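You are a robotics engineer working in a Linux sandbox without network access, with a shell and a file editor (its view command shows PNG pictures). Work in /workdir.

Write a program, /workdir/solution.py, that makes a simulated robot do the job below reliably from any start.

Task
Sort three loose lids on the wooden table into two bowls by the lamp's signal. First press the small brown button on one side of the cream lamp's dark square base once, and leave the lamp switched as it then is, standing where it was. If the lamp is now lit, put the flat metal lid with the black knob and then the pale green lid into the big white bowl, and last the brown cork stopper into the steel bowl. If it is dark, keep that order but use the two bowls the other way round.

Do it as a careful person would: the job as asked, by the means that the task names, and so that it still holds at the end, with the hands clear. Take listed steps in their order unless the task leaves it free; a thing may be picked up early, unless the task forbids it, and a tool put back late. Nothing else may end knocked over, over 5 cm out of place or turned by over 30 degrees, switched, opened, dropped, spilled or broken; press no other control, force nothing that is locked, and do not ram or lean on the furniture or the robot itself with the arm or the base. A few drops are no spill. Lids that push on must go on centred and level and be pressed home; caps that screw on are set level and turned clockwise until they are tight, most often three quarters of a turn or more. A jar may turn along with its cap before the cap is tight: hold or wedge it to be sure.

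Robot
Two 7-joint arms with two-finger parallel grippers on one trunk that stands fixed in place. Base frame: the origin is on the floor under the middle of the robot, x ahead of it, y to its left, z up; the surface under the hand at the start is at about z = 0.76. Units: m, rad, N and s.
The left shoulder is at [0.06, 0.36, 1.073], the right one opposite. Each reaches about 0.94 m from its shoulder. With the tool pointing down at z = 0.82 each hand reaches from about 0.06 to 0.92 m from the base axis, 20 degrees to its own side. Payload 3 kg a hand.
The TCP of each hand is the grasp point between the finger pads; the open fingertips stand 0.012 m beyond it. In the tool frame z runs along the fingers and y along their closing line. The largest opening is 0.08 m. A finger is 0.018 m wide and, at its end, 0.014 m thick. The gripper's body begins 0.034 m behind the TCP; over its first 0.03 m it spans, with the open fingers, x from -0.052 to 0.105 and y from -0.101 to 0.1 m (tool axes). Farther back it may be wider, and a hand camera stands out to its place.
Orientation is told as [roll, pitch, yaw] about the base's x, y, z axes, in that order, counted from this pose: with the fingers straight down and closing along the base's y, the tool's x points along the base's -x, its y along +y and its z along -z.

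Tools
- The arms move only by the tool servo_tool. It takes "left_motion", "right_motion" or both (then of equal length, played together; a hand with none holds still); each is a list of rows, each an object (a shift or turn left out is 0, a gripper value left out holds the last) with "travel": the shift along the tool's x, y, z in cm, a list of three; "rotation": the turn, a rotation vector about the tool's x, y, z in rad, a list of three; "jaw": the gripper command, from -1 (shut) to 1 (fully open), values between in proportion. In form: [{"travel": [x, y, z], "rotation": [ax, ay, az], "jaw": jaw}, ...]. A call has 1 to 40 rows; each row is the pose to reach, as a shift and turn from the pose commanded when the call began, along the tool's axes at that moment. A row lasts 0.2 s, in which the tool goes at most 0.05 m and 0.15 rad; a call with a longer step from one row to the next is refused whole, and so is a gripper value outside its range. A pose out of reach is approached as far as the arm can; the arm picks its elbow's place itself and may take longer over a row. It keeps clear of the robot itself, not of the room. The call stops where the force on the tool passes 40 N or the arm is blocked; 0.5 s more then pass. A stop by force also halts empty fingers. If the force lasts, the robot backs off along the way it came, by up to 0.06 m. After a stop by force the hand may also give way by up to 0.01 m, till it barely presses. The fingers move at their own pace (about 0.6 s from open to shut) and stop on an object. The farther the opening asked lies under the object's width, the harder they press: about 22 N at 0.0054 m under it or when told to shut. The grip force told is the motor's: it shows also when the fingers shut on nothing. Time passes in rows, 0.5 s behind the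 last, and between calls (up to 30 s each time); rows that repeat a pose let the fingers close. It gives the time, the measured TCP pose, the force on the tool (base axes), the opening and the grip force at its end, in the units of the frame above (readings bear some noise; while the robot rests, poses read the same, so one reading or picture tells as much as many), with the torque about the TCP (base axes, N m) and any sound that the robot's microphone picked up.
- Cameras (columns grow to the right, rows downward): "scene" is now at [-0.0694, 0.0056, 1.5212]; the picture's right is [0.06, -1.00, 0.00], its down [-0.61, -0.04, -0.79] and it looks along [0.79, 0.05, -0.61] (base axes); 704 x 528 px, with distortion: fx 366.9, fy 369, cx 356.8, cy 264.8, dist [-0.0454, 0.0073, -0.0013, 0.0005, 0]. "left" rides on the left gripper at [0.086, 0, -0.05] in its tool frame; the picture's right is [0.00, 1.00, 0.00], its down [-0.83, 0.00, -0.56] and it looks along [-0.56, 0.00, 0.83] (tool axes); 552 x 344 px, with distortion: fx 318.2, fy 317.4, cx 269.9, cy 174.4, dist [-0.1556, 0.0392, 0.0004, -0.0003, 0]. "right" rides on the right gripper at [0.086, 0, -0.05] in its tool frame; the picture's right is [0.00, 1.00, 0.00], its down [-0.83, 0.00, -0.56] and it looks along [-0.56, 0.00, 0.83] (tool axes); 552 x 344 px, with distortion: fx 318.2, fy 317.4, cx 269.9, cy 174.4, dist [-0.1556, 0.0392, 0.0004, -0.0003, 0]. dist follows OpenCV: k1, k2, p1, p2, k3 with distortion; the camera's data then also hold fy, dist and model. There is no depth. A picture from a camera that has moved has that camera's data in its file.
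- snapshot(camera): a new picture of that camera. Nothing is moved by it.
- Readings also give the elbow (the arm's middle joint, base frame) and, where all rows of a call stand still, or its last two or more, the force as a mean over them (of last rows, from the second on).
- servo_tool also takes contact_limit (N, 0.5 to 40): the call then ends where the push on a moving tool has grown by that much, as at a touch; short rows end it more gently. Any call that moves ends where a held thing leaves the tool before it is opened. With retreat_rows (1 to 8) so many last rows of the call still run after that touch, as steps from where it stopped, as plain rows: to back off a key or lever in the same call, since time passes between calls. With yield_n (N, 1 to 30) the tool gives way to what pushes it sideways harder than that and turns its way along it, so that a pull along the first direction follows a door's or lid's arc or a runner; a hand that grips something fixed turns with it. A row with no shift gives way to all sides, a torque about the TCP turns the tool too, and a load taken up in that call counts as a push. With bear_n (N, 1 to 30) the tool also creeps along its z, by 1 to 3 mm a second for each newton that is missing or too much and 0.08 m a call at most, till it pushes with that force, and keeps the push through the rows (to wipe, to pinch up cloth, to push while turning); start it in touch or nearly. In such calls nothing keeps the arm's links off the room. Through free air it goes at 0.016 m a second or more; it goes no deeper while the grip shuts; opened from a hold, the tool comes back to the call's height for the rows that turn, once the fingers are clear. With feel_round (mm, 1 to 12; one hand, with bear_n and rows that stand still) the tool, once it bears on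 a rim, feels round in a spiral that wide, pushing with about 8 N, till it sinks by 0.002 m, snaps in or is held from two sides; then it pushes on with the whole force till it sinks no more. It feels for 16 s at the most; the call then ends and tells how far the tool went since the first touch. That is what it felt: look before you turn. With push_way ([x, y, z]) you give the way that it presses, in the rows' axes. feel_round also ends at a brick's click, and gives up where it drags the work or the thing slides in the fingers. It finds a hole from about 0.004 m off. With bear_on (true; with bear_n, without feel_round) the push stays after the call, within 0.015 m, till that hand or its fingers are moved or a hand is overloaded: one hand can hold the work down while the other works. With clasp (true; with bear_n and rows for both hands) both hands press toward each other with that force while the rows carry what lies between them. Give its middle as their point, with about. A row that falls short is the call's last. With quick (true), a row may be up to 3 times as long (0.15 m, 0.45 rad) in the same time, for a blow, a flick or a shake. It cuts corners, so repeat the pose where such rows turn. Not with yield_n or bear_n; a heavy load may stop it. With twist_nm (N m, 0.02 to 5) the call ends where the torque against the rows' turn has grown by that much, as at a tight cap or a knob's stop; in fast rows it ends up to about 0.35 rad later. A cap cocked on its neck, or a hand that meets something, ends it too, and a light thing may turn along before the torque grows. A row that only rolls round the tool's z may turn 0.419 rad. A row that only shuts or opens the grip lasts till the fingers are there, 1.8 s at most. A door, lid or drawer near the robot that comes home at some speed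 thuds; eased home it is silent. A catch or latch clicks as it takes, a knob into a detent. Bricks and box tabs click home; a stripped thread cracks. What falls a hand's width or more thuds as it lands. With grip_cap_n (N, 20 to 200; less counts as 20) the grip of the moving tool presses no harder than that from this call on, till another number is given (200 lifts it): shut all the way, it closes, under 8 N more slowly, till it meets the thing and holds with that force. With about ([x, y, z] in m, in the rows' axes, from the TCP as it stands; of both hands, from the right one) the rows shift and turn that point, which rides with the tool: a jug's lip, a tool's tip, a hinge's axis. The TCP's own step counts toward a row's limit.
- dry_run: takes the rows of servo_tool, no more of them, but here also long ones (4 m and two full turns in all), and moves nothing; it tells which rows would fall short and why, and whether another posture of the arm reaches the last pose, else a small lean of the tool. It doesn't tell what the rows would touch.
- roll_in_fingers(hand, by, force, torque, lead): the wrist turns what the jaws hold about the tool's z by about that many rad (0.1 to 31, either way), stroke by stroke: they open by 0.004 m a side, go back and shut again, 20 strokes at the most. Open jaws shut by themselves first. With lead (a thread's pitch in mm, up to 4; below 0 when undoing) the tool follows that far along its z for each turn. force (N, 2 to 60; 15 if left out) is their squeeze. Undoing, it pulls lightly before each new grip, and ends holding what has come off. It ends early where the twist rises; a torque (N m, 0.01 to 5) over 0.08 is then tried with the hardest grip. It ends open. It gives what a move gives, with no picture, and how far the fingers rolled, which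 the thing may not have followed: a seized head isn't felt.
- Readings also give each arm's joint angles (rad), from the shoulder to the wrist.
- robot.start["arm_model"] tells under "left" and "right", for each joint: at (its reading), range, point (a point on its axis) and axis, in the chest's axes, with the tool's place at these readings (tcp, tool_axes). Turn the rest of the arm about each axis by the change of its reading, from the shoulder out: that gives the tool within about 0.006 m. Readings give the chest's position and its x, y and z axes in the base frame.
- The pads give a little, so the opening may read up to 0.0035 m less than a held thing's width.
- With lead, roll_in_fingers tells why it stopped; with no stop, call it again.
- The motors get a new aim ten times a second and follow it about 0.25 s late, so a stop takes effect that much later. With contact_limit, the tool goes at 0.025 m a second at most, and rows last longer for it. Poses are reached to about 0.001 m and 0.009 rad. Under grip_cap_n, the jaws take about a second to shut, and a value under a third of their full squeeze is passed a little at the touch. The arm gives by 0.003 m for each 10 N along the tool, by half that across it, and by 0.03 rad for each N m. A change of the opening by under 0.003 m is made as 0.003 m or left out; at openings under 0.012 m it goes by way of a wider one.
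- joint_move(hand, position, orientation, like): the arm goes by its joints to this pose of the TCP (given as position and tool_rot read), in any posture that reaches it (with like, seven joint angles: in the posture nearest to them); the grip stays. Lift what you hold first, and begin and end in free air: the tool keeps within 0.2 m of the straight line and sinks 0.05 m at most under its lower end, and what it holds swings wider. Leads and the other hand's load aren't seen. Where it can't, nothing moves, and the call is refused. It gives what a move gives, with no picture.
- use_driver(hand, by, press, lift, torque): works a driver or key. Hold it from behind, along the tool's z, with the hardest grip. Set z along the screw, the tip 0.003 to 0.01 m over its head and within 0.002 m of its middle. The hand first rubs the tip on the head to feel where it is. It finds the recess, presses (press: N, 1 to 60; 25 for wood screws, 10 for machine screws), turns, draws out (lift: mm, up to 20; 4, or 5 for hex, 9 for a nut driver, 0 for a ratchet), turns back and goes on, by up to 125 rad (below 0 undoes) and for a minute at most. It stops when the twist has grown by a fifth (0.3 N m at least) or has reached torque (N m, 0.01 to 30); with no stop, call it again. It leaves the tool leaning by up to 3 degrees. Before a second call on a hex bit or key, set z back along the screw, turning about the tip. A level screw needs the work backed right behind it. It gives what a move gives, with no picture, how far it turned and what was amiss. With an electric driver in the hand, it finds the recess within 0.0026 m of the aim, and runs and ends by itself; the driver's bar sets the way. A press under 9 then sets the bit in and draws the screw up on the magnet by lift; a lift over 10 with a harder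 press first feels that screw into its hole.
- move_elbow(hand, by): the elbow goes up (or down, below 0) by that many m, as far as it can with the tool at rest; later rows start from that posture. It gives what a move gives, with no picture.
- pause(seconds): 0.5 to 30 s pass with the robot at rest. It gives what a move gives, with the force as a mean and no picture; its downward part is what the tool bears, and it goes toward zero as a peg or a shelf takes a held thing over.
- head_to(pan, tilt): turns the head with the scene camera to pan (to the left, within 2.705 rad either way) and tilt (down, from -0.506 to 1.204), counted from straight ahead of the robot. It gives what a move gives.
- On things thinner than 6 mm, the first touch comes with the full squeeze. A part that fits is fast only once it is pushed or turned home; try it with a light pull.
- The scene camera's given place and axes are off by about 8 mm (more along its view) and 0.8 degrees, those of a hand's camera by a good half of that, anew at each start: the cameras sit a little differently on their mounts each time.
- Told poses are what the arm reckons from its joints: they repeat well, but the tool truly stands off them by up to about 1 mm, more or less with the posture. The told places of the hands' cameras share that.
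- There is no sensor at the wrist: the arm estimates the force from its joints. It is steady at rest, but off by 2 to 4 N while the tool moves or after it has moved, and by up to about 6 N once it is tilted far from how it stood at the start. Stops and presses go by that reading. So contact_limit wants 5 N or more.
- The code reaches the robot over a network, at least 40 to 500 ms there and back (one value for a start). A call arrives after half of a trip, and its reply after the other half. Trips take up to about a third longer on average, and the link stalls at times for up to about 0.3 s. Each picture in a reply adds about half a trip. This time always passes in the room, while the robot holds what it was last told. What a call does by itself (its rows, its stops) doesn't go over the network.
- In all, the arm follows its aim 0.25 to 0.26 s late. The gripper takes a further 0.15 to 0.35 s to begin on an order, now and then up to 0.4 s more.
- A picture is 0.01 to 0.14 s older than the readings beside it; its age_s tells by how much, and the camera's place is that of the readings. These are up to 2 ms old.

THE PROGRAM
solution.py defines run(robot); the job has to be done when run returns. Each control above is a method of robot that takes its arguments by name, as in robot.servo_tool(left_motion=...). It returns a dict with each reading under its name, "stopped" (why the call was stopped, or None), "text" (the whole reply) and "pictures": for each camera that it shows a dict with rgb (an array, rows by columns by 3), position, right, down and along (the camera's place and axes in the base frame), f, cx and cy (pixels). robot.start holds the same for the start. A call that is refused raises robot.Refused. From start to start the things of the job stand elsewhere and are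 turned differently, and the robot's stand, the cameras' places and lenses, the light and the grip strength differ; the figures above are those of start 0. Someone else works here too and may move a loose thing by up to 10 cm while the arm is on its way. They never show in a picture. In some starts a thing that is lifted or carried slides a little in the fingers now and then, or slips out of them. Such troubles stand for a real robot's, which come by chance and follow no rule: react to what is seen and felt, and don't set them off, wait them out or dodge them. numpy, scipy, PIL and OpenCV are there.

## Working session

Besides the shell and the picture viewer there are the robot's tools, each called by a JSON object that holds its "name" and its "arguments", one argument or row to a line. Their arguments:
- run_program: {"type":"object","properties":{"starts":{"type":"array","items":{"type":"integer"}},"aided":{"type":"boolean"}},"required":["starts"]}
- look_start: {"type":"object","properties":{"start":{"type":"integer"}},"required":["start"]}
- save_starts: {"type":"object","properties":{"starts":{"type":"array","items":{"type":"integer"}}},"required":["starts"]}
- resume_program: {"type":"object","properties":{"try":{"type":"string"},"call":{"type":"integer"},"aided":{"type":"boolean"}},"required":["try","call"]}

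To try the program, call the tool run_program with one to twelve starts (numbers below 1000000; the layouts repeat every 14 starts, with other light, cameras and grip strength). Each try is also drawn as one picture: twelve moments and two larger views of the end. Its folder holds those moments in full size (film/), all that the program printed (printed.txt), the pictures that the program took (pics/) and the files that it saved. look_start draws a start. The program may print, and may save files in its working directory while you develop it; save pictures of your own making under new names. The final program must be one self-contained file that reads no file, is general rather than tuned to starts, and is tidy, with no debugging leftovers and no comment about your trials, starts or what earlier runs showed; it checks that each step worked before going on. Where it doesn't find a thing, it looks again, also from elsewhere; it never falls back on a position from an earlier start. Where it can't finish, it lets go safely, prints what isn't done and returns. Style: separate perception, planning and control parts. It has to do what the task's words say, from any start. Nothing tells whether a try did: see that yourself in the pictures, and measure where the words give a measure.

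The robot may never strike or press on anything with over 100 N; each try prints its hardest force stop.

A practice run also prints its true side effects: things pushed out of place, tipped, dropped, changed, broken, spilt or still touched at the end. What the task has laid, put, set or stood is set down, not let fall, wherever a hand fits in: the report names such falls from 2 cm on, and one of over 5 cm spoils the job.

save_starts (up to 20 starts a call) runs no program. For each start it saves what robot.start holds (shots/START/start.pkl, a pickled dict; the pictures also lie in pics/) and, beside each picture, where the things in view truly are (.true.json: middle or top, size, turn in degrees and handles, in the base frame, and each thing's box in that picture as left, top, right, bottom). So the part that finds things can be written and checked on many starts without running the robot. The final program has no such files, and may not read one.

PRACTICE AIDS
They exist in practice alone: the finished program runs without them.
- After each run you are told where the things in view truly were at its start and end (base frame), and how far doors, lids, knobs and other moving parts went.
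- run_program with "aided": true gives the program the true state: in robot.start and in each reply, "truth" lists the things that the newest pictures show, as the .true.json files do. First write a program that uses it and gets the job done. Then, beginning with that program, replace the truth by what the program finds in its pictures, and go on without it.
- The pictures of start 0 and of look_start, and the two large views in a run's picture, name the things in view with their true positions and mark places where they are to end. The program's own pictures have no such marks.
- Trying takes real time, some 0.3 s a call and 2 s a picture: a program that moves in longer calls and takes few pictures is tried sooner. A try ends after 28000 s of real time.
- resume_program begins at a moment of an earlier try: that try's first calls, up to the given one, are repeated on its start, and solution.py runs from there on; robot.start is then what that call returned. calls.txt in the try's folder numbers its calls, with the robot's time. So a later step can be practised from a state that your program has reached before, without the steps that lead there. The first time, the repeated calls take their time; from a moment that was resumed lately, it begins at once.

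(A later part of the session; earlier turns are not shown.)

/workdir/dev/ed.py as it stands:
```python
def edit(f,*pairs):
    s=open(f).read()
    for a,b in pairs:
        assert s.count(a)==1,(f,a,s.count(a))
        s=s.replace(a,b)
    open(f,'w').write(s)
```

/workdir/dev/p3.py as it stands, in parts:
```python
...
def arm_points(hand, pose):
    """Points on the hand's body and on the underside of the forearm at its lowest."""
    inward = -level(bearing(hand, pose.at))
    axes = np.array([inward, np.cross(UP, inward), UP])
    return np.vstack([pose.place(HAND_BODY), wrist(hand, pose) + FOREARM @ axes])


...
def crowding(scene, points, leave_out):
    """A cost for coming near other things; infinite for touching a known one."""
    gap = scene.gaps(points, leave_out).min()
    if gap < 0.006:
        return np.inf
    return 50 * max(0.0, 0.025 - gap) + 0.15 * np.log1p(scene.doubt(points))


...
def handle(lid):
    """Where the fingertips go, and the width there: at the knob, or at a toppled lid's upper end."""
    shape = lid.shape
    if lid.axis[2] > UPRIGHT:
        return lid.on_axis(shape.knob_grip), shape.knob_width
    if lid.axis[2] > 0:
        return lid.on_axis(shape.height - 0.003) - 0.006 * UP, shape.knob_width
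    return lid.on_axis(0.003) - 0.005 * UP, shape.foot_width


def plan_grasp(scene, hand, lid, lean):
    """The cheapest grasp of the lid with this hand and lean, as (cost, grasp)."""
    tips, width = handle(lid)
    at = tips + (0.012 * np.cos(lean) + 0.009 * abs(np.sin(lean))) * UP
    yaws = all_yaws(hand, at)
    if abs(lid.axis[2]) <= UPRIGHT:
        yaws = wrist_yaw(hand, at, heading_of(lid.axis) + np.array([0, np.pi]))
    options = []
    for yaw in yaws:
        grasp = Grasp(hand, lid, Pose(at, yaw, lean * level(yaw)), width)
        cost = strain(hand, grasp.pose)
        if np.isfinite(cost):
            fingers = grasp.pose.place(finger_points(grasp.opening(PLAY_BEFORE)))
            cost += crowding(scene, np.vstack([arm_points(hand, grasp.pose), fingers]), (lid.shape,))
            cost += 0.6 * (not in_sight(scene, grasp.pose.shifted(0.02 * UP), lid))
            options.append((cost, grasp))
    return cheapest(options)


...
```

```bash
cd /workdir/dev && cat p4.py
```

```text
# ======================================================================
# Control
# ======================================================================

ATTEMPTS = 8
TOUCH = 7.0                 # the push at which a guarded move ends


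class Setback(Exception):
    """A step did not work out."""


class OutOfReach(Setback):
    """The arm did not get to a pose."""


class Stopped(Setback):
    """A move ended at a touch, or because the hand lost what it held."""


class Link:
    """The robot's controls, with its latest readings and the clicks heard so far."""

    def __init__(self, robot):
        self.robot = robot
        self.readings = robot.start
        self.clicks = 0

    def call(self, control, **arguments):
        try:
            reply = getattr(self.robot, control)(**arguments)
        except self.robot.Refused as refusal:
            raise Setback(f"{control} was refused: {refusal}") from refusal
        self.clicks += str(reply.get("heard")).count("click")
        if "left_position" in reply:
            self.readings = reply
        return reply

    def picture(self, camera):
        return self.call("snapshot", camera=camera)["pictures"][camera]


class Arm:
    """One arm with its gripper and camera."""

    def __init__(self, link, hand):
        self.link, self.hand = link, hand
        self.first_picture = link.robot.start["pictures"][hand]
        self.camera = HandCamera(self.first_picture, self.pose)
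        self.rest_joints = None

    def reading(self, name):
        return np.array(self.link.readings[f"{self.hand}_{name}"], float)

    @property
    def opening(self):
        return float(self.reading("gripper_width"))

    @property
    def pose(self):
        at = self.reading("position")
        axes = Rotation.from_euler("xyz", self.reading("tool_rot")).as_matrix() @ FINGERS_DOWN
        aside = axes[:, 2] * (1, 1, 0)
        lean = aside / np.sinc(np.arccos(np.clip(-axes[2, 2], -1, 1)) / np.pi)
        turn = Pose(at, 0.0, lean).axes.T @ axes
        roll, bend, spin = self.reading("joint angles")[4:]
        rough_yaw = bearing(self.hand, at) + SIDE[self.hand] * (spin + roll * np.cos(bend))
        return Pose(at, wrapped(-heading_of(turn[:, 0]), rough_yaw), lean)

    def play(self, rows, opening=None, touch=None):
        if opening is not None:
            jaw = float(np.clip(2 * opening / FULL_OPENING - 1, -1, 1))
            rows = [{**row, "jaw": jaw} for row in rows]
        limit = {"contact_limit": touch} if touch else {}
        return self.link.call("servo_tool", **{f"{self.hand}_motion": rows}, **limit)["stopped"]

    def move(self, *way, pace=0.04, opening=None, touch=None):
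        """Go through the poses, by at most pace in a row, and check the arrival."""
        poses = [self.pose]
        for goal in way:
            last = poses[-1]
            length = np.linalg.norm(goal.at - last.at)
            count = int(max(length / pace, last.turn_to(goal) / 0.122)) + 1
            poses += [last.toward(goal, (k + 1) / count) for k in range(count)]
        poses = poses[1:] + [way[-1]]
        for first in range(0, len(poses), 40):
            now = self.pose
            rows = [{"travel": (100 * (pose.at - now.at) @ now.axes).tolist(),
                     "rotation": Rotation.from_matrix(now.axes.T @ pose.axes).as_rotvec().tolist()}
                    for pose in poses[first:first + 40]]
            stopped = self.play(rows, opening, touch)
            if stopped:
                raise Stopped(f"the {self.hand} arm was stopped: {stopped}")
        now = self.pose
        if np.linalg.norm(now.at - way[-1].at) > 0.005 or abs(now.axes - way[-1].axes).max() > 0.05:
            raise OutOfReach(f"the {self.hand} arm fell short of its pose")

    def feel_toward(self, goal, pace):
        """Go toward the goal till a touch; one that is not felt a second time was noise."""
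        for _ in range(2):
            with contextlib.suppress(Stopped):
                self.move(goal, pace=pace, touch=TOUCH)
                return True
        return False

    def set_opening(self, opening):
        self.play([{}, {}], opening)

    def rise(self):
        """Go straight up from among the things."""
        pose = self.pose
        if pose.at[2] < TABLE + CLEAR_HEIGHT - 0.01:
            self.move(drawn_in(self.hand, pose.at_height(CLEAR_HEIGHT)), pace=0.025)

    def cross_over(self, goal):
        """Bring the empty hand to the goal, by a way above everything on the table."""
        self.rise()
        high = [drawn_in(self.hand, pose.at_height(TRAVEL_HEIGHT)) for pose in (self.pose, goal)]
        way = [drawn_in(self.hand, high[0].toward(high[1], part)) for part in np.linspace(0, 1, 4)]
        if goal.at[2] < TABLE + CLEAR_HEIGHT:
            way.append(drawn_in(self.hand, goal.at_height(CLEAR_HEIGHT)))
        self.move(*way, goal, opening=FULL_OPENING)

    def rest(self):
        """Go to the rest pose, and there unwind the joints if the arm has changed its posture."""
        home = rest_pose(self.hand)
        try:
            if np.linalg.norm(self.pose.at - home.at) > 0.02:
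                self.cross_over(home)
        except OutOfReach:
            # A flipped wrist bends only a little, so the hand goes home with its fingers ahead.
            for at in (self.pose.at_height(TRAVEL_HEIGHT).at, home.at):
                with contextlib.suppress(OutOfReach):
                    self.move(Pose(at, self.pose.yaw, 0.9 * level(bearing(self.hand, at))))
        joints = self.reading("joint angles")
        if self.rest_joints is None:
            self.rest_joints = joints
        if abs(joints - self.rest_joints).max() > 0.9:
            with contextlib.suppress(Setback):
                self.link.call("joint_move", hand=self.hand, like=self.rest_joints.tolist(),
                               position=home.at.tolist(), orientation=[0, 0, 0])

    def travel(self, goal):
        """Cross over to the goal; where the arm's posture is in the way, do so by way of rest."""
        try:
            self.cross_over(goal)
        except OutOfReach:
            self.rest()
            self.cross_over(goal)

    def look(self, held=None):
        """A view from the hand's camera; held is the hull of what hides part of it."""
        return self.camera.view(self.link.picture(self.hand), self.opening, held)

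    def holds(self, grasp):
        return self.opening > 0.4 * grasp.width and self.reading("finger_force") > 5


class Senses:
    """Moves the cameras about, one arm at a time, and keeps the scene up to date."""

    def __init__(self, link):
        self.link = link
        self.arms = {hand: Arm(link, hand) for hand in SIDE}
        self.scene = Scene()

    def rest(self, hands=tuple(SIDE)):
        for hand in hands:
            self.arms[hand].rest()

    def arm_alone(self, hand):
        """This arm, with the other one out of its way."""
        self.rest([other for other in SIDE if other != hand])
        return self.arms[hand]

    def look_from(self, hand, pose):
        arm = self.arm_alone(hand)
        with contextlib.suppress(OutOfReach):
            arm.travel(pose)
        return arm.look()

    def looks_at(self, point):
        """Views of a place from one direction after another."""
        out = [hand for hand, arm in self.arms.items() if flat_distance(arm.pose.at, point) < 0.3]
        hand = out[0] if out else nearest_hand(point)
        for back, turn in ((0.04, 0.0), (0.08, 0.9), (0.08, -0.9)):
            yield self.look_from(hand, overlook(hand, point, back, turn))

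    def calibrate(self):
        self.rest()
        for hand, arm in self.arms.items():
            pictures = [arm.first_picture, self.link.picture(hand)]
            if not arm.camera.calibrate(pictures, arm.opening):
                print(f"The {hand} camera does not show its fingers; its told place is used.")

    def survey(self, shapes):
        """Search the work area for these shapes; tell those that were not found."""
        missing = list(shapes)
        for stations in survey_rounds():
            views = [self.look_from(hand, drawn_in(hand, pose)) for hand, pose in stations]
            for shape in tuple(missing):
                thing = find_standing(views, shape)
                if thing:
                    self.scene.things[shape] = thing
                    missing.remove(shape)
            low = [thing for thing in self.scene.things.values() if thing.shape is not SHADE]
            self.scene.ground += [(view, open_ground(view, low)) for view in views]
            if not missing:
                break
        return missing

    def update(self, view, shape, least_move=0.0, second_view=None):
        """Note where the view shows a thing that was seen before; tell whether it does.

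        With a second view, a lid is also looked for lying on its side or its back.
        """
        old = self.scene.things[shape]
        if shape in BOWLS:
            new = tracked(view, old, 0.015) or best_fit([view], [old], 0.13)
        else:
            new = None
            for bowl in map(self.scene.things.get, BOWLS):
                if not new and flat_distance(bowl.foot, old.middle) < 0.2:
                    new = find_in_bowl([view], shape, bowl)
            if not new and second_view:
                new = find_fallen([view, second_view], shape, old.middle)
            new = new or best_fit([view], [Thing(shape, on_table(old.middle))], 0.14)
        if new and flat_distance(new.middle, old.middle) >= least_move:
            self.scene.things[shape] = new
        return bool(new)

    def locate(self, shape, may_have_toppled=False):
        """Take a fresh look at a thing and its neighbours; tell whether it was found."""
        first = None
        for view in self.looks_at(self.scene.things[shape].middle):
            for other in BOWLS + LIDS:
                if other is not shape and view.sees(self.scene.things[other].hull).mean() > 0.9:
                    self.update(view, other, least_move=0.02)
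            if (first or not may_have_toppled) and self.update(view, shape, second_view=first):
                return True
            first = first or view
        return self.update(first, shape) or not self.survey([shape])

    def read_lamp(self):
        """The shade as the head's camera sees it, and whether it is lit."""
        self.rest()
        for pan, tilt in ((0.1, 0.70), (0.5, 0.62), (-0.4, 0.62)):
            self.link.call("head_to", pan=pan, tilt=tilt)
            view = View(self.link.picture("scene"))
            shade = find_standing([view], SHADE)
            if shade:
                return shade, is_lit(view, shade)
        raise Setback("the lamp was not found")

    def note_base(self, view, reach):
        base = find_base(view, self.scene.things[SHADE].foot, reach)
        if base:
            self.scene.base = base
            self.scene.things[SHADE] = Thing(SHADE, base.foot)
        return base

    def locate_button(self):
        """The hand that looks at the button, the button's place, and the way it faces."""
        foot = self.scene.things[SHADE].foot
        hand = nearest_hand(foot)
        if not any(self.note_base(self.look_from(hand, overlook(hand, foot, 0.23, turn)), 0.12)
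                   for turn in (0.0, 0.5, -0.5)):
            raise Setback("the lamp's base was not found")
        for side in sorted(self.scene.base.normals, key=lambda normal: normal[0])[:3]:
            pose = side_look(self.scene.base, side)
            for hand in sorted(SIDE, key=lambda hand: hand != nearest_hand(foot)):
                if (side @ level(bearing(hand, pose.at)) < 0.3 and within_reach(hand, pose)
                        and self.scene.gaps(pose.place(HAND_BODY)).min() > 0.015):
                    view = self.look_from(hand, pose)
                    base = self.note_base(view, 0.02)
                    normal = base and max(base.normals, key=side.dot)
                    button = base and find_button(view, base, normal)
                    if button is not None:
                        return hand, button, normal
        raise Setback("the lamp's button was not found")


class Job:
    """The steps of the task, each checked before the next begins."""

    def __init__(self, robot):
        self.link = Link(robot)
        self.senses = Senses(self.link)
        self.scene = self.senses.scene
        self.grasp = None
        self.upset = set()      # lids that were touched or lost in a move that went wrong
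        self.to_do = ["press the lamp's button"] + [f"sort the {lid.name}" for lid in LIDS]

    @property
    def busy_arm(self):
        return self.senses.arms[self.grasp.hand]

    def do(self):
        self.senses.calibrate()
        self.scene.things[SHADE], was_lit = self.senses.read_lamp()
        missing = self.senses.survey(BOWLS + LIDS)
        if missing:
            raise Setback("not found: " + ", ".join(shape.name for shape in missing))
        lit = self.switch_lamp(was_lit)
        print("The lamp is now", "lit." if lit else "dark.")
        self.to_do.pop(0)
        first, last = BOWLS if lit else BOWLS[::-1]
        for shape, bowl in zip(LIDS, (first, first, last)):
            self.put_into(shape, bowl)
            self.to_do.pop(0)

    # ------------------------------------------------------------ the lamp

    def switch_lamp(self, was_lit):
        """Press the button once and tell whether the lamp is then lit."""
        earlier_clicks = self.link.clicks
        for depth, pace in ((0.004, 0.0025), (0.006, 0.005), (0.008, 0.010)):
            try:
                self.press(*self.senses.locate_button(), depth, pace)
            except Setback as setback:
                print(f"Pressing the button: {setback}.")
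            lit = self.senses.read_lamp()[1]
            if lit != was_lit or (self.link.clicks - earlier_clicks) % 2:
                return lit
        raise Setback("the button did not switch the lamp")

    def press(self, hand, button, normal, depth, pace):
        """Push the button in and let it out in one stroke.

        The lamp is light: a pause would let it creep away from the finger and
        free the button, and the stroke slants down to keep it from sliding.
        """
        arm = self.senses.arm_alone(hand)
        press = plan_press(self.scene, hand, button, normal)
        if not press:
            raise Setback("the hand has no room at the button")
        arm.move(press.off(0.07, 0.10), press.off(0.05, 0.035), pace=0.02)
        seen = find_button(arm.look(), self.scene.base, normal)
        if seen is None or np.linalg.norm(seen - button) > 0.006:
            raise Setback("the button is not where it was")
        press.touch = press.touch.shifted(seen - button)
        ready, home = press.off(0.004, 0.0045), press.off(-depth, -0.003)
        try:
            arm.move(press.off(0.02, 0.0045), ready, pace=0.005)
            arm.move(home, home, ready, pace=pace)
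        finally:
            arm.move(press.off(0.02), press.off(0.05, 0.035), press.off(0.07, 0.10), pace=0.02)

    # ------------------------------------------------------------ the lids

    def put_into(self, shape, bowl):
        """Bring a lid into a bowl, and go on till a picture shows it there."""
        things = self.scene.things
        if not self.scene.contents(things[bowl]) and not self.senses.locate(bowl):
            raise Setback(f"the {bowl.name} was not found again")
        was_set_in = False
        for attempt in range(ATTEMPTS + 1):
            if not self.senses.locate(shape, may_have_toppled=shape in self.upset):
                if not was_set_in:
                    raise Setback(f"the {shape.name} was not found again")
                print(f"The {shape.name} was set into the {bowl.name}, but no picture shows it.")
                return
            if things[bowl].holds(things[shape]):
                print(f"The {shape.name} is in the {bowl.name}.")
                return
            if attempt < ATTEMPTS:
                was_set_in = self.transfer(shape, bowl)
        raise Setback(f"the {shape.name} did not get into the {bowl.name}")

    def transfer(self, shape, bowl):
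        """Move a lid once, to its bowl or on the way there; tell whether it was set in."""
        grasp, spot = plan_transfer(self.scene, self.scene.things[shape], self.scene.things[bowl])
        if not grasp:
            raise Setback(f"no hand can bring the {shape.name} to the {bowl.name}")
        try:
            self.pick_up(grasp)
            if spot is None:
                self.set_in(bowl)
                return True
            self.set_on([spot])
        except Setback as setback:
            print(f"Moving the {shape.name}: {setback}.")
            self.free_hand()
        return False

    def pick_up(self, grasp):
        """Come down on the lid in stages, following it in the picture, and grip it."""
        arm = self.senses.arm_alone(grasp.hand)
        arm.travel(grasp.pose.at_height(CLEAR_HEIGHT))
        for height in (0.09, 0.02, 0.02, 0.02, 0.02):
            above = grasp.pose.shifted(height * UP)
            arm.move(above, pace=0.02, opening=grasp.opening(PLAY_BEFORE))
            shift = np.zeros(3)
            if in_sight(self.scene, above, grasp.lid):
                lid = tracked(arm.look(), grasp.lid, 0.015)
                if not lid:
                    raise Setback("it is no longer where it was")
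                shift = lid.foot - grasp.lid.foot
                grasp = replace(grasp, lid=lid, pose=grasp.pose.shifted(shift))
            if height < 0.05 and np.linalg.norm(shift) < 0.003:
                break
        self.grasp = grasp
        arm.move(grasp.pose.shifted(0.016 * UP), pace=0.004, touch=TOUCH)
        arm.feel_toward(grasp.pose, 0.004)
        if arm.pose.at[2] > grasp.pose.at[2] + 0.004:
            raise Setback("something is in the way of the fingers")
        arm.set_opening(0.0)
        width, shape = arm.opening, grasp.lid.shape
        if min(abs(width - shape.knob_width), abs(width - shape.foot_width)) > 0.005:
            arm.set_opening(grasp.opening(PLAY_BEFORE))
            raise Setback(f"the fingers shut to {width:.3f} m instead of {grasp.width:.3f} m")
        self.grasp = replace(grasp, width=width)

    def check_grip(self):
        if not self.busy_arm.holds(self.grasp):
            raise Setback("it left the fingers")

    def carry(self, end):
        """Lift the held lid and bring it above the pose."""
        arm = self.busy_arm
        way = plan_carry(self.scene, self.grasp, arm.pose, end)
        arm.move(*(drawn_in(arm.hand, pose) for pose in way), pace=0.027)
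        self.check_grip()

    def release_in(self, bowl):
        seat = self.scene.seat_in(self.scene.things[bowl], self.grasp.lid.shape)
        release = plan_release(self.scene, self.grasp, seat, self.scene.things[bowl])[1]
        if not release:
            raise Setback(f"the hand does not get into the {bowl.name}")
        return release

    def set_in(self, bowl):
        """Carry the held lid to the bowl, measure the bowl's place anew, and set the lid in."""
        arm, held = self.busy_arm, self.grasp.in_hand
        self.carry(short_of(self.release_in(bowl)))
        if not self.senses.update(arm.look(held), bowl):
            arm.rise()
            if not self.senses.update(arm.look(held), bowl):
                self.free_hand()
                self.senses.locate(bowl)
                raise Setback(f"the {bowl.name} did not show where it was")
        self.set_down(self.release_in(bowl))

    def set_on(self, spots):
        """Set the held lid on the first of these places that the hand can get to."""
        for spot in spots:
            release = plan_release(self.scene, self.grasp, spot)[1]
            if release:
                self.set_down(release)
                return
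        raise Setback("there is no free place to set it down")

    def set_down(self, release):
        """Go down from above till the lid rests or the hand can go no deeper, and let go."""
        arm = self.busy_arm
        self.carry(release)
        if arm.feel_toward(release.shifted(0.012 * UP), 0.005):
            self.check_grip()
            with contextlib.suppress(Stopped):
                arm.move(release, pace=0.0015, touch=TOUCH)
        self.check_grip()
        if arm.pose.at[2] > release.at[2] + 0.025:
            raise Setback("something is in the way of setting it down")
        self.let_go()

    def let_go(self):
        arm, grasp, self.grasp = self.busy_arm, self.grasp, None
        shape = grasp.lid.shape
        self.scene.things[shape] = Thing(shape, on_table(arm.pose.at))
        arm.set_opening(max(arm.opening, grasp.opening(PLAY_AFTER)))
        arm.move(drawn_in(arm.hand, arm.pose.shifted(0.03 * UP)), pace=0.01)

    def free_hand(self):
        """After a setback, set a lid that is still held on the table, and leave it."""
        if self.grasp and self.busy_arm.holds(self.grasp):
            try:
                self.set_on(free_spots(self.scene, self.grasp.lid.shape, self.grasp.lid.foot))
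            except Setback as setback:
                print(f"Putting the lid back: {setback}.")
        if self.grasp:
            self.upset.add(self.grasp.lid.shape)
            if self.busy_arm.holds(self.grasp):
                self.busy_arm.feel_toward(self.busy_arm.pose.at_height(0.02), 0.004)
            self.let_go()

    def withdraw(self):
        for step in (self.free_hand, self.senses.rest):
            try:
                step()
            except Setback as setback:
                print(f"Withdrawing: {setback}.")


def run(robot):
    job = Job(robot)
    try:
        job.do()
    except Setback as setback:
        print(f"Giving up: {setback}.")
    finally:
        job.withdraw()
    print("Not done: " + "; ".join(job.to_do) + "." if job.to_do else "The job is done.")
```

```bash
cd /workdir && ls runs | tail -12 && cat dev/tail.py && cat dev/rep.sh && cat runs/019_start0/printed.txt && awk '{print}' runs/019_start0/log.txt | tail -60 | cut -c1-230
```

```text
017_start8
018_start1
018_start11
018_start13
018_start2
018_start3
018_start8
019_start0
019_start1
019_start10
019_start13
019_start6


# ---- development logging
import builtins, pickle, sys, time
_LOG=open('log.txt','w'); _SH=[]; _T={}
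def _log(*a): builtins.print(*a,file=_LOG,flush=True)
def print(*a): builtins.print(*a); _log('PRINT',*a)
def _stack():
    f=sys._getframe(2); n=[]
    while f and f.f_code.co_name not in('do','run'): n.append(f.f_code.co_name); f=f.f_back
    return '/'.join(x for x in n[::-1] if x not in('call','play','try_move','move','picture','look','<listcomp>','<genexpr>','put_into','w','transfer','cross_over','feel_toward'))
_call=Link.call
def call(self,control,**kw):
    try: r=_call(self,control,**kw)
    except Setback as e: _log('REFUSED',e); raise
    t=r.get('truth') or []; t=t if isinstance(t,list) else t['things']
    for o in t:
        old=_T.get(o['name'])
        if old and o['name'] not in('lime half','bird chilli') and 'cup' not in o['name'] and np.linalg.norm(np.subtract(old['centre'],o['centre']))>0.0015: _log('   TRUE moved',o['name'],old['centre'],'->',o['centre'],'tilt',o.get('tilt'))
        _T[o['name']]=o
    if control=='snapshot':
        c=kw['camera']; _SH.append(dict(tag=_stack(),cam=c,pic=r['pictures'][c],all=dict(_T),read={k:v for k,v in self.readings.items() if k not in('pictures','truth','text')})); _log('SNAP',len(_SH)-1,c,_stack())
    if r.get('heard'): _log('   HEARD',r['heard'])
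    if control in('servo_tool','joint_move'):
        h=kw.get('hand') or ('left' if 'left_motion' in kw else 'right')
        if control=='joint_move': _log('JOINT_MOVE')
        _log(h[0],'t',r['time'],_stack(),np.round(r[h+'_position'],4).tolist(),r[h+'_wrist_force'],r[h+'_gripper_width'],r[h+'_finger_force'],'q',np.round(r[h+'_joint angles'],1).tolist(),'STOP '+r['stopped'][:150] if r['stopped'] else '')
    return r
Link.call=call
def _show(x):
    if isinstance(x,Thing): return f'{x.shape.name} {np.round(x.foot,4).tolist()} tilt {np.degrees(np.arccos(min(1,x.axis[2]))):.0f} score {x.score:.2f}'
    if isinstance(x,Pose): return f'at {np.round(x.at,4).tolist()} yaw {np.degrees(x.yaw):.0f} lean {np.degrees(x.lean@level(x.yaw)):.0f}'
    if isinstance(x,Grasp): return x.hand+' '+_show(x.pose)
    if isinstance(x,Press): return _show(x.touch)
    if isinstance(x,tuple): return ' | '.join(map(_show,x))
    if isinstance(x,list): return str([round(float(p.at[2]-TABLE),2) for p in x])
    return str(np.round(x,4) if isinstance(x,(np.ndarray,float)) else x)
def _wrap(n):
    f=globals()[n]
    def w(*a,**k):
        t=time.process_time(); r=f(*a,**k)
        if sys._getframe(1).f_code.co_name!='plan_move': _log('  ',n,sys._getframe(1).f_code.co_name,_show(r),'cpu %.1f'%(time.process_time()-t))
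        return r
    globals()[n]=w
for _n in 'best_fit find_fallen tracked find_base find_button is_lit plan_press plan_transfer plan_release plan_carry'.split(): _wrap(_n)
_run=run; _init=Job.__init__; _J=[]
def _jinit(s,r): _init(s,r); _J.append(s)
Job.__init__=_jinit
def run(robot):
    try: _run(robot)
    finally: pickle.dump(dict(shots=_SH,cams={h:vars(a.camera) for h,a in _J[0].senses.arms.items()}),open('rec.pkl','wb'))
_oor=OutOfReach.__init__
def _oinit(s,*a): _log('SHORT',*a); _oor(s,*a)
OutOfReach.__init__=_oinit
#!/bin/bash
cd /workdir/runs; for d in $1_*; do grep -H -E "STOP|SHORT|REFUSED|HEARD [^c]|HEARD click." $d/log.txt | sed 's/.log.txt//' | cut -c1-${2:-260}; done; echo clicks $(grep -c "HEARD click" $1_*/log.txt | cut -d: -f2); echo jointmoves $(grep -c JOINT_MOVE $1_*/log.txt | cut -d: -f2); echo surveys $(grep -c "SNAP.*survey" $1_*/log.txt | cut -d: -f2)
The lamp is now dark.
The metal lid is in the steel bowl.
The green lid is in the steel bowl.
Moving the cork stopper: the right arm was stopped: stopped in row 17 (right hand): the held thing left the tool; the commanded pose is now the measured one.
The cork stopper is in the white bowl.
The job is done.
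r t 236.8 locate/looks_at/look_from/travel [0.6735, -0.0866, 1.0903] [-0.1, 1.5, 0.5] 0.08 0.1 q [0.3, 0.4, 0.2, 1.5, -0.1, 1.3, 0.0] 
SNAP 26 right locate/looks_at/look_from
   tracked update white bowl [0.739, 0.1325, 0.76] tilt 0 score 1.10 cpu 0.1
   tracked update steel bowl [0.9216, -0.247, 0.76] tilt 0 score 0.99 cpu 0.1
   best_fit find_in_bowl None cpu 0.4
   best_fit update None cpu 0.1
   best_fit find_in_bowl green lid [0.9189, -0.2459, 0.7833] tilt 2 score 1.08 cpu 0.4
r t 241.9 locate/looks_at/look_from/travel [0.6902, -0.1475, 1.0903] [-0.3, 1.8, -0.5] 0.08 0.1 q [0.1, 0.4, 0.3, 1.5, -0.1, 1.2, -0.9] 
SNAP 27 right locate/looks_at/look_from
   tracked update white bowl [0.7375, 0.1346, 0.76] tilt 0 score 1.10 cpu 0.1
   best_fit find_fallen cork stopper [0.7144, -0.1154, 0.76] tilt 0 score 0.94 cpu 0.6
   best_fit find_fallen cork stopper [0.6997, -0.1261, 0.8014] tilt 129 score 0.52 cpu 9.7
   find_fallen update cork stopper [0.7144, -0.1154, 0.76] tilt 0 score 0.94 cpu 10.3
   plan_transfer transfer left at [0.7144, -0.1154, 0.8091] yaw -36 lean 8 | None cpu 2.5
r t 260.1 pick_up/arm_alone/rest/rest [0.2997, -0.6201, 1.1002] [0.8, 0.4, 0.2] 0.08 0.0 q [-0.5, -0.7, -0.3, 2.6, -0.2, 1.2, -0.7] 
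l t 266.4 pick_up/travel [0.7149, -0.1155, 1.0002] [0.6, 1.2, 2.0] 0.08 0.0 q [0.6, 0.9, 0.1, 0.9, -0.1, 1.2, 0.0] 
l t 268.9 pick_up [0.7145, -0.1152, 0.8991] [2.1, 0.5, 2.6] 0.048 0.0 q [0.6, 1.0, 0.1, 1.0, -0.1, 1.0, 0.1] 
SNAP 28 left pick_up
   tracked pick_up cork stopper [0.714, -0.1184, 0.76] tilt 0 score 0.98 cpu 0.1
l t 271.6 pick_up [0.7136, -0.118, 0.8283] [0.9, 1.2, 1.2] 0.048 0.0 q [0.6, 1.1, 0.1, 1.0, -0.1, 0.9, 0.1] 
SNAP 29 left pick_up
   tracked pick_up cork stopper [0.7146, -0.1187, 0.76] tilt 0 score 0.82 cpu 0.1
l t 273.8 pick_up [0.7154, -0.1194, 0.8258] [0.8, -0.5, 2.0] 0.048 0.1 q [0.6, 1.1, 0.1, 1.0, -0.1, 0.9, 0.1] 
l t 276.0 pick_up [0.7143, -0.1183, 0.8098] [1.7, 0.0, -0.2] 0.048 0.1 q [0.6, 1.2, 0.1, 1.0, -0.1, 0.9, 0.1] 
l t 278.2 pick_up/set_opening [0.7143, -0.1184, 0.8098] [1.6, -0.2, -0.2] 0.0266 22.6 q [0.6, 1.2, 0.1, 1.0, -0.1, 0.9, 0.1] 
   plan_release release_in 0.1609 | at [0.7361, 0.1288, 0.8131] yaw 17 lean 8 cpu 0.2
   plan_carry carry [0.09, 0.09, 0.09, 0.09, 0.13, 0.15, 0.15, 0.15, 0.15, 0.15, 0.15] cpu 0.1
   TRUE moved flask cork [0.714, -0.118, 0.785] -> [0.736, 0.129, 0.89] tilt 0
l t 282.6 _xset/set_in/carry [0.7363, 0.1289, 0.9143] [0.7, -0.5, 0.3] 0.0266 21.9 q [0.5, 0.6, -0.1, 1.6, -0.0, 0.8, 0.7] 
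SNAP 30 left _xset/set_in
   tracked update white bowl [0.739, 0.1297, 0.76] tilt 0 score 1.19 cpu 0.1
   plan_release release_in 0.161 | at [0.739, 0.1297, 0.8131] yaw 17 lean 8 cpu 0.2
   plan_carry carry [0.15, 0.15] cpu 0.0
   TRUE moved flask cork [0.736, 0.129, 0.89] -> [0.738, 0.129, 0.889] tilt 0
l t 285.2 _xset/set_in/set_down/carry [0.7389, 0.1292, 0.9137] [0.2, 0.8, 0.9] 0.0266 22.1 q [0.5, 0.6, -0.1, 1.6, 0.0, 0.8, 0.6] 
   TRUE moved flask cork [0.738, 0.129, 0.889] -> [0.738, 0.13, 0.801] tilt 0
l t 290.0 _xset/set_in/set_down [0.7389, 0.1299, 0.8255] [0.0, 0.7, 1.1] 0.0266 21.9 q [0.5, 0.8, -0.1, 1.6, 0.0, 0.7, 0.7] 
   TRUE moved flask cork [0.738, 0.13, 0.801] -> [0.739, 0.13, 0.789] tilt 0
l t 292.9 _xset/set_in/set_down [0.739, 0.1299, 0.8136] [-1.5, 2.1, 2.2] 0.0266 21.5 q [0.5, 0.8, -0.1, 1.6, 0.0, 0.6, 0.7] 
l t 294.8 _xset/set_in/set_down/let_go/set_opening [0.7393, 0.1299, 0.8125] [0.4, 2.1, 1.1] 0.0406 0.0 q [0.4, 0.8, -0.1, 1.6, 0.0, 0.6, 0.7] 
l t 296.8 _xset/set_in/set_down/let_go [0.7392, 0.1301, 0.8426] [0.5, 0.5, 0.1] 0.0406 0.1 q [0.4, 0.8, -0.1, 1.6, 0.0, 0.7, 0.7] 
l t 299.5 locate/looks_at/look_from/travel/rise [0.74, 0.1301, 0.9999] [-1.4, 0.6, 0.4] 0.0406 0.2 q [0.5, 0.5, -0.1, 1.5, -0.0, 1.0, 0.6] 
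l t 302.7 locate/looks_at/look_from/travel [0.701, 0.1415, 1.0906] [1.7, -0.7, -0.1] 0.0794 0.0 q [0.4, 0.4, -0.0, 1.5, 0.0, 1.3, -0.0] 
SNAP 31 left locate/looks_at/look_from
   tracked update white bowl [0.7361, 0.1286, 0.76] tilt 0 score 1.26 cpu 0.1
   tracked update steel bowl [0.9155, -0.2501, 0.76] tilt 0 score 0.96 cpu 0.1
   best_fit find_in_bowl None cpu 0.4
   best_fit update None cpu 0.1
   best_fit find_in_bowl green lid [0.9142, -0.2508, 0.7829] tilt 3 score 0.91 cpu 0.4
l t 307.9 locate/looks_at/look_from/travel [0.7121, 0.206, 1.0901] [0.6, 1.1, 1.3] 0.0794 0.1 q [0.2, 0.4, 0.1, 1.5, -0.0, 1.3, -1.0] 
SNAP 32 left locate/looks_at/look_from
   tracked update white bowl [0.7352, 0.1305, 0.76] tilt 0 score 1.24 cpu 0.1
   tracked update steel bowl [0.9133, -0.2439, 0.76] tilt 0 score 1.02 cpu 0.1
   best_fit find_in_bowl None cpu 0.4
   best_fit update None cpu 0.1
   best_fit find_in_bowl green lid [0.9107, -0.2415, 0.7847] tilt 5 score 0.82 cpu 0.4
   best_fit find_in_bowl cork stopper [0.7355, 0.131, 0.7625] tilt 2 score 1.05 cpu 1.3
PRINT The cork stopper is in the white bowl.
l t 315.4 withdraw/rest/rest [0.2989, 0.6191, 1.1003] [-1.5, 0.0, 0.9] 0.0794 0.1 q [-0.4, -0.7, -0.4, 2.6, -0.3, 1.2, -0.6] 
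PRINT The job is done.
```

```bash
cd /workdir/dev && cat exp_drop.py exp_dark.py drops.sh ed.py; awk 'length>100{print FILENAME": "FNR": "length}' p*.py
```

```text
# ---- experiment: open the fingers once part-way through each lid's first carry
_dropped=set(); _carry=Job.carry
def _xcarry(self,end):
    g=self.grasp; arm=self.senses.arms[g.hand]
    if g.lid.shape in _dropped: return _carry(self,end)
    _dropped.add(g.lid.shape)
    rng=np.random.default_rng(int(abs(g.lid.foot[0])*1e7)%100000)
    way=[drawn_in(arm.hand,p) for p in plan_carry(self.scene,g,arm.pose,end)]
    k=int(rng.integers(2,max(3,len(way)-3)))
    arm.move(*way[:k],pace=0.027)
    _log('DROP at',k,'of',len(way))
    arm.move(*way[k:k+2],pace=0.027,opening=g.width+0.012)
    raise Stopped('test drop')
Job.carry=_xcarry

# ---- experiment: read the lamp the other way round; misplace the believed white bowl once
_lit=is_lit
def is_lit(v,s): return not _lit(v,s)
_set_in=Job.set_in; _once=[]
def _xset(self,bowl):
    if bowl is WHITE_BOWL and not _once:
        _once.append(1); b=self.scene.things[bowl]
        if b.foot[0]<0.73: self.scene.things[bowl]=replace(b,foot=b.foot+[-0.03,-0.07,0]); _log('MISPLACED')
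    return _set_in(self,bowl)
Job.set_in=_xset
#!/bin/bash
cd /workdir; dev/rep.sh $1; for d in runs/$1_*; do echo == $d; grep -E "TRUE moved|DROP|find_fallen update|plan_transfer" $d/log.txt | grep -A3 DROP | grep -v -E "^--|DROP" | sed 's/.*-> /true /' | cut -c1-130; done
def edit(f,*pairs):
    s=open(f).read()
    for a,b in pairs:
        assert s.count(a)==1,(f,a,s.count(a))
        s=s.replace(a,b)
    open(f,'w').write(s)
p3.py: 289: 101
p3.py: 311: 101
```

```bash
cd /workdir && grep -n -B22 -A10 "held thing left" runs/019_start0/log.txt | head -45 | cut -c1-230; grep -l "held thing left" runs/*/log.txt
```

```text
143-l t 201.0 locate/looks_at/look_from/arm_alone/rest/rest [0.2981, 0.6191, 1.102] [0.1, 0.7, -0.9] 0.08 0.1 q [-0.2, -0.8, -0.5, 2.6, -0.4, 1.3, -0.5] 
144-r t 205.3 locate/looks_at/look_from/travel [0.6322, -0.415, 1.0903] [0.3, 0.3, 0.2] 0.08 0.1 q [0.2, 0.1, -0.3, 1.9, 0.0, 1.1, -0.0] 
145-SNAP 23 right locate/looks_at/look_from
146-   tracked update steel bowl [0.9207, -0.2501, 0.76] tilt 0 score 0.86 cpu 0.1
147-   best_fit find_in_bowl None cpu 0.4
148-   best_fit update None cpu 0.0
149-   best_fit find_in_bowl green lid [0.9187, -0.2483, 0.7844] tilt 2 score 1.00 cpu 0.4
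150-   best_fit update cork stopper [0.6713, -0.4178, 0.76] tilt 0 score 0.86 cpu 0.1
151-   plan_transfer transfer right at [0.6713, -0.4178, 0.81] yaw -41 lean 16 | None cpu 1.2
152-r t 211.5 pick_up/travel [0.671, -0.4188, 0.9998] [1.9, 1.5, -1.1] 0.08 0.1 q [0.2, 0.2, -0.3, 2.1, -0.2, 0.6, 0.8] 
153-r t 213.6 pick_up [0.6715, -0.4178, 0.9005] [1.8, 1.0, 0.6] 0.048 0.0 q [0.2, 0.4, -0.3, 2.1, -0.2, 0.4, 0.8] 
154-SNAP 24 right pick_up
155-   tracked pick_up cork stopper [0.6706, -0.419, 0.76] tilt 0 score 1.00 cpu 0.1
156-r t 216.5 pick_up [0.6705, -0.4188, 0.8296] [1.4, -0.4, 2.4] 0.048 0.1 q [0.2, 0.5, -0.3, 2.1, -0.2, 0.3, 0.8] 
157-SNAP 25 right pick_up
158-   tracked pick_up cork stopper [0.6701, -0.4185, 0.76] tilt 0 score 0.93 cpu 0.2
159-r t 218.9 pick_up [0.6702, -0.4188, 0.8263] [0.0, -0.3, 0.9] 0.048 0.1 q [0.2, 0.5, -0.3, 2.1, -0.2, 0.3, 0.8] 
160-r t 221.0 pick_up [0.6702, -0.4186, 0.8108] [0.2, 1.0, 1.4] 0.048 0.1 q [0.2, 0.6, -0.3, 2.1, -0.2, 0.3, 0.8] 
161-r t 223.2 pick_up/set_opening [0.6706, -0.4185, 0.8099] [3.1, 1.8, -0.5] 0.0266 22.1 q [0.2, 0.6, -0.3, 2.1, -0.2, 0.3, 0.9] 
162-   plan_release release_in 0.2071 | at [0.7361, 0.1288, 0.814] yaw 36 lean 16 cpu 0.1
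163-   plan_carry carry [0.1, 0.1, 0.1, 0.1, 0.1, 0.1, 0.1, 0.1, 0.1, 0.1, 0.1, 0.1, 0.1, 0.1, 0.1, 0.1, 0.1, 0.15, 0.16, 0.16, 0.16, 0.16, 0.16, 0.16] cpu 0.1
164-   TRUE moved flask cork [0.67, -0.419, 0.785] -> [0.714, -0.118, 0.785] tilt 0
165:r t 227.7 _xset/set_in/carry [0.7102, -0.0703, 0.8563] [0.4, 0.1, -0.3] 0.0045 0.1 q [0.4, 0.7, 0.1, 1.7, -0.2, 0.5, 0.4] STOP stopped in row 17 (right hand): the held thing left the tool; the commanded pose is now the measure
166:PRINT Moving the cork stopper: the right arm was stopped: stopped in row 17 (right hand): the held thing left the tool; the commanded pose is now the measured one.
167-r t 229.5 free_hand/let_go/set_opening [0.7103, -0.0703, 0.8564] [0.2, 0.3, -0.7] 0.04 0.1 q [0.4, 0.7, 0.1, 1.7, -0.2, 0.5, 0.4] 
168-r t 231.4 free_hand/let_go [0.7102, -0.0702, 0.8859] [0.9, 1.3, 0.4] 0.04 0.0 q [0.3, 0.6, 0.1, 1.7, -0.2, 0.6, 0.4] 
169-r t 233.6 locate/looks_at/look_from/travel/rise [0.7108, -0.0702, 1.0002] [0.7, 0.2, -1.2] 0.04 0.2 q [0.3, 0.5, 0.1, 1.7, -0.2, 0.8, 0.4] 
170-r t 236.8 locate/looks_at/look_from/travel [0.6735, -0.0866, 1.0903] [-0.1, 1.5, 0.5] 0.08 0.1 q [0.3, 0.4, 0.2, 1.5, -0.1, 1.3, 0.0] 
171-SNAP 26 right locate/looks_at/look_from
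172-   tracked update white bowl [0.739, 0.1325, 0.76] tilt 0 score 1.10 cpu 0.1
173-   tracked update steel bowl [0.9216, -0.247, 0.76] tilt 0 score 0.99 cpu 0.1
174-   best_fit find_in_bowl None cpu 0.4
175-   best_fit update None cpu 0.1
176-   best_fit find_in_bowl green lid [0.9189, -0.2459, 0.7833] tilt 2 score 1.08 cpu 0.4
runs/019_start0/log.txt
```

```bash
cd /workdir/dev && python3 - <<'E'
from ed import edit
edit('p3.py',
('"""Where the fingertips go, and the width there: at the knob, or at a toppled lid\'s upper end."""',
 '"""Where the fingertips go, and the width there: the knob, or a toppled lid\'s upper end."""'),
('''            cost += crowding(scene, np.vstack([arm_points(hand, grasp.pose), fingers]), (lid.shape,))
''','''            points = np.vstack([arm_points(hand, grasp.pose), fingers])
            cost += crowding(scene, points, (lid.shape,))
'''))
E
tail -c 200 p2.py | cat -A | tail -3; head -3 p2b.py | cat -A; tail -2 p2b.py | cat -A | cut -c1-50; head -3 p3.py | cat -A; ./build.sh; python3 -m pyflakes ../solution.py; python3 -m pycodestyle --max-line-length=100 ../solution.py; grep -n -B3 "^# -----\|^# ====" ../solution.py | head -90; ./build.sh tail.py exp_drop.py
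```

```text
    fits = [best_fit(views, guesses[:2], 0.2), best_fit(views, guesses[2:], 0.2, 24, TURN)]$
    return max(filter(None, fits), key=lambda fit: fit.score, default=None)$
$
$
# ---------------------------------------------------------------- the lamp$
$
            cv2.polylines(mask, [corners], True, 1
    return cv2.erode(mask * view.clear, cv2.getStr
$
$
# ======================================================================$
1505 ../solution.py
14-from scipy.optimize import minimize
15-from scipy.spatial.transform import Rotation
16-
17:# ======================================================================
18-# Models
19:# ======================================================================
--
203-        return self.at + np.asarray(tool_points) @ self.axes.T
204-
205-
206:# ======================================================================
207-# Perception
208:# ======================================================================
--
389-        return View(picture, self.mount, blockers)
390-
391-
392:# ---------------------------------------------------------------- round things
--
529-    return max(filter(None, fits), key=lambda fit: fit.score, default=None)
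530-
531-
532:# ---------------------------------------------------------------- the lamp
--
597-    return bool(np.median(view.lightness(wall)) - np.median(view.lightness(top)) > 0.05)
598-
599-
600:# ---------------------------------------------------------------- the rest of the table
--
612-    return cv2.erode(mask * view.clear, cv2.getStructuringElement(cv2.MORPH_ELLIPSE, (17, 17)))
613-
614-
615:# ======================================================================
616-# Planning
617:# ======================================================================
--
707-    return np.hypot(np.maximum(beside, 0), np.maximum(points[..., 2] - hull[:, 2].max(), 0))
708-
709-
710:# ---------------------------------------------------------------- reach
--
794-    return min([(np.inf, None), *options], key=lambda option: option[0])
795-
796-
797:# ---------------------------------------------------------------- looking
--
836-    return scene.gaps(rays, (lid.shape,)).min() > 0
837-
838-
839:# ---------------------------------------------------------------- pressing
--
865-    return cheapest(options)[1]
866-
867-
868:# ---------------------------------------------------------------- moving lids
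--
1001-    return [pose.shifted(max(lifts[:k + 2]) * UP) for k, pose in enumerate(poses)]
1002-
1003-
1004:# ======================================================================
1005-# Control
1006:# ======================================================================
1574 ../solution.py
python3.13: No module named pyflakes
python3.13: No module named pycodestyle
```

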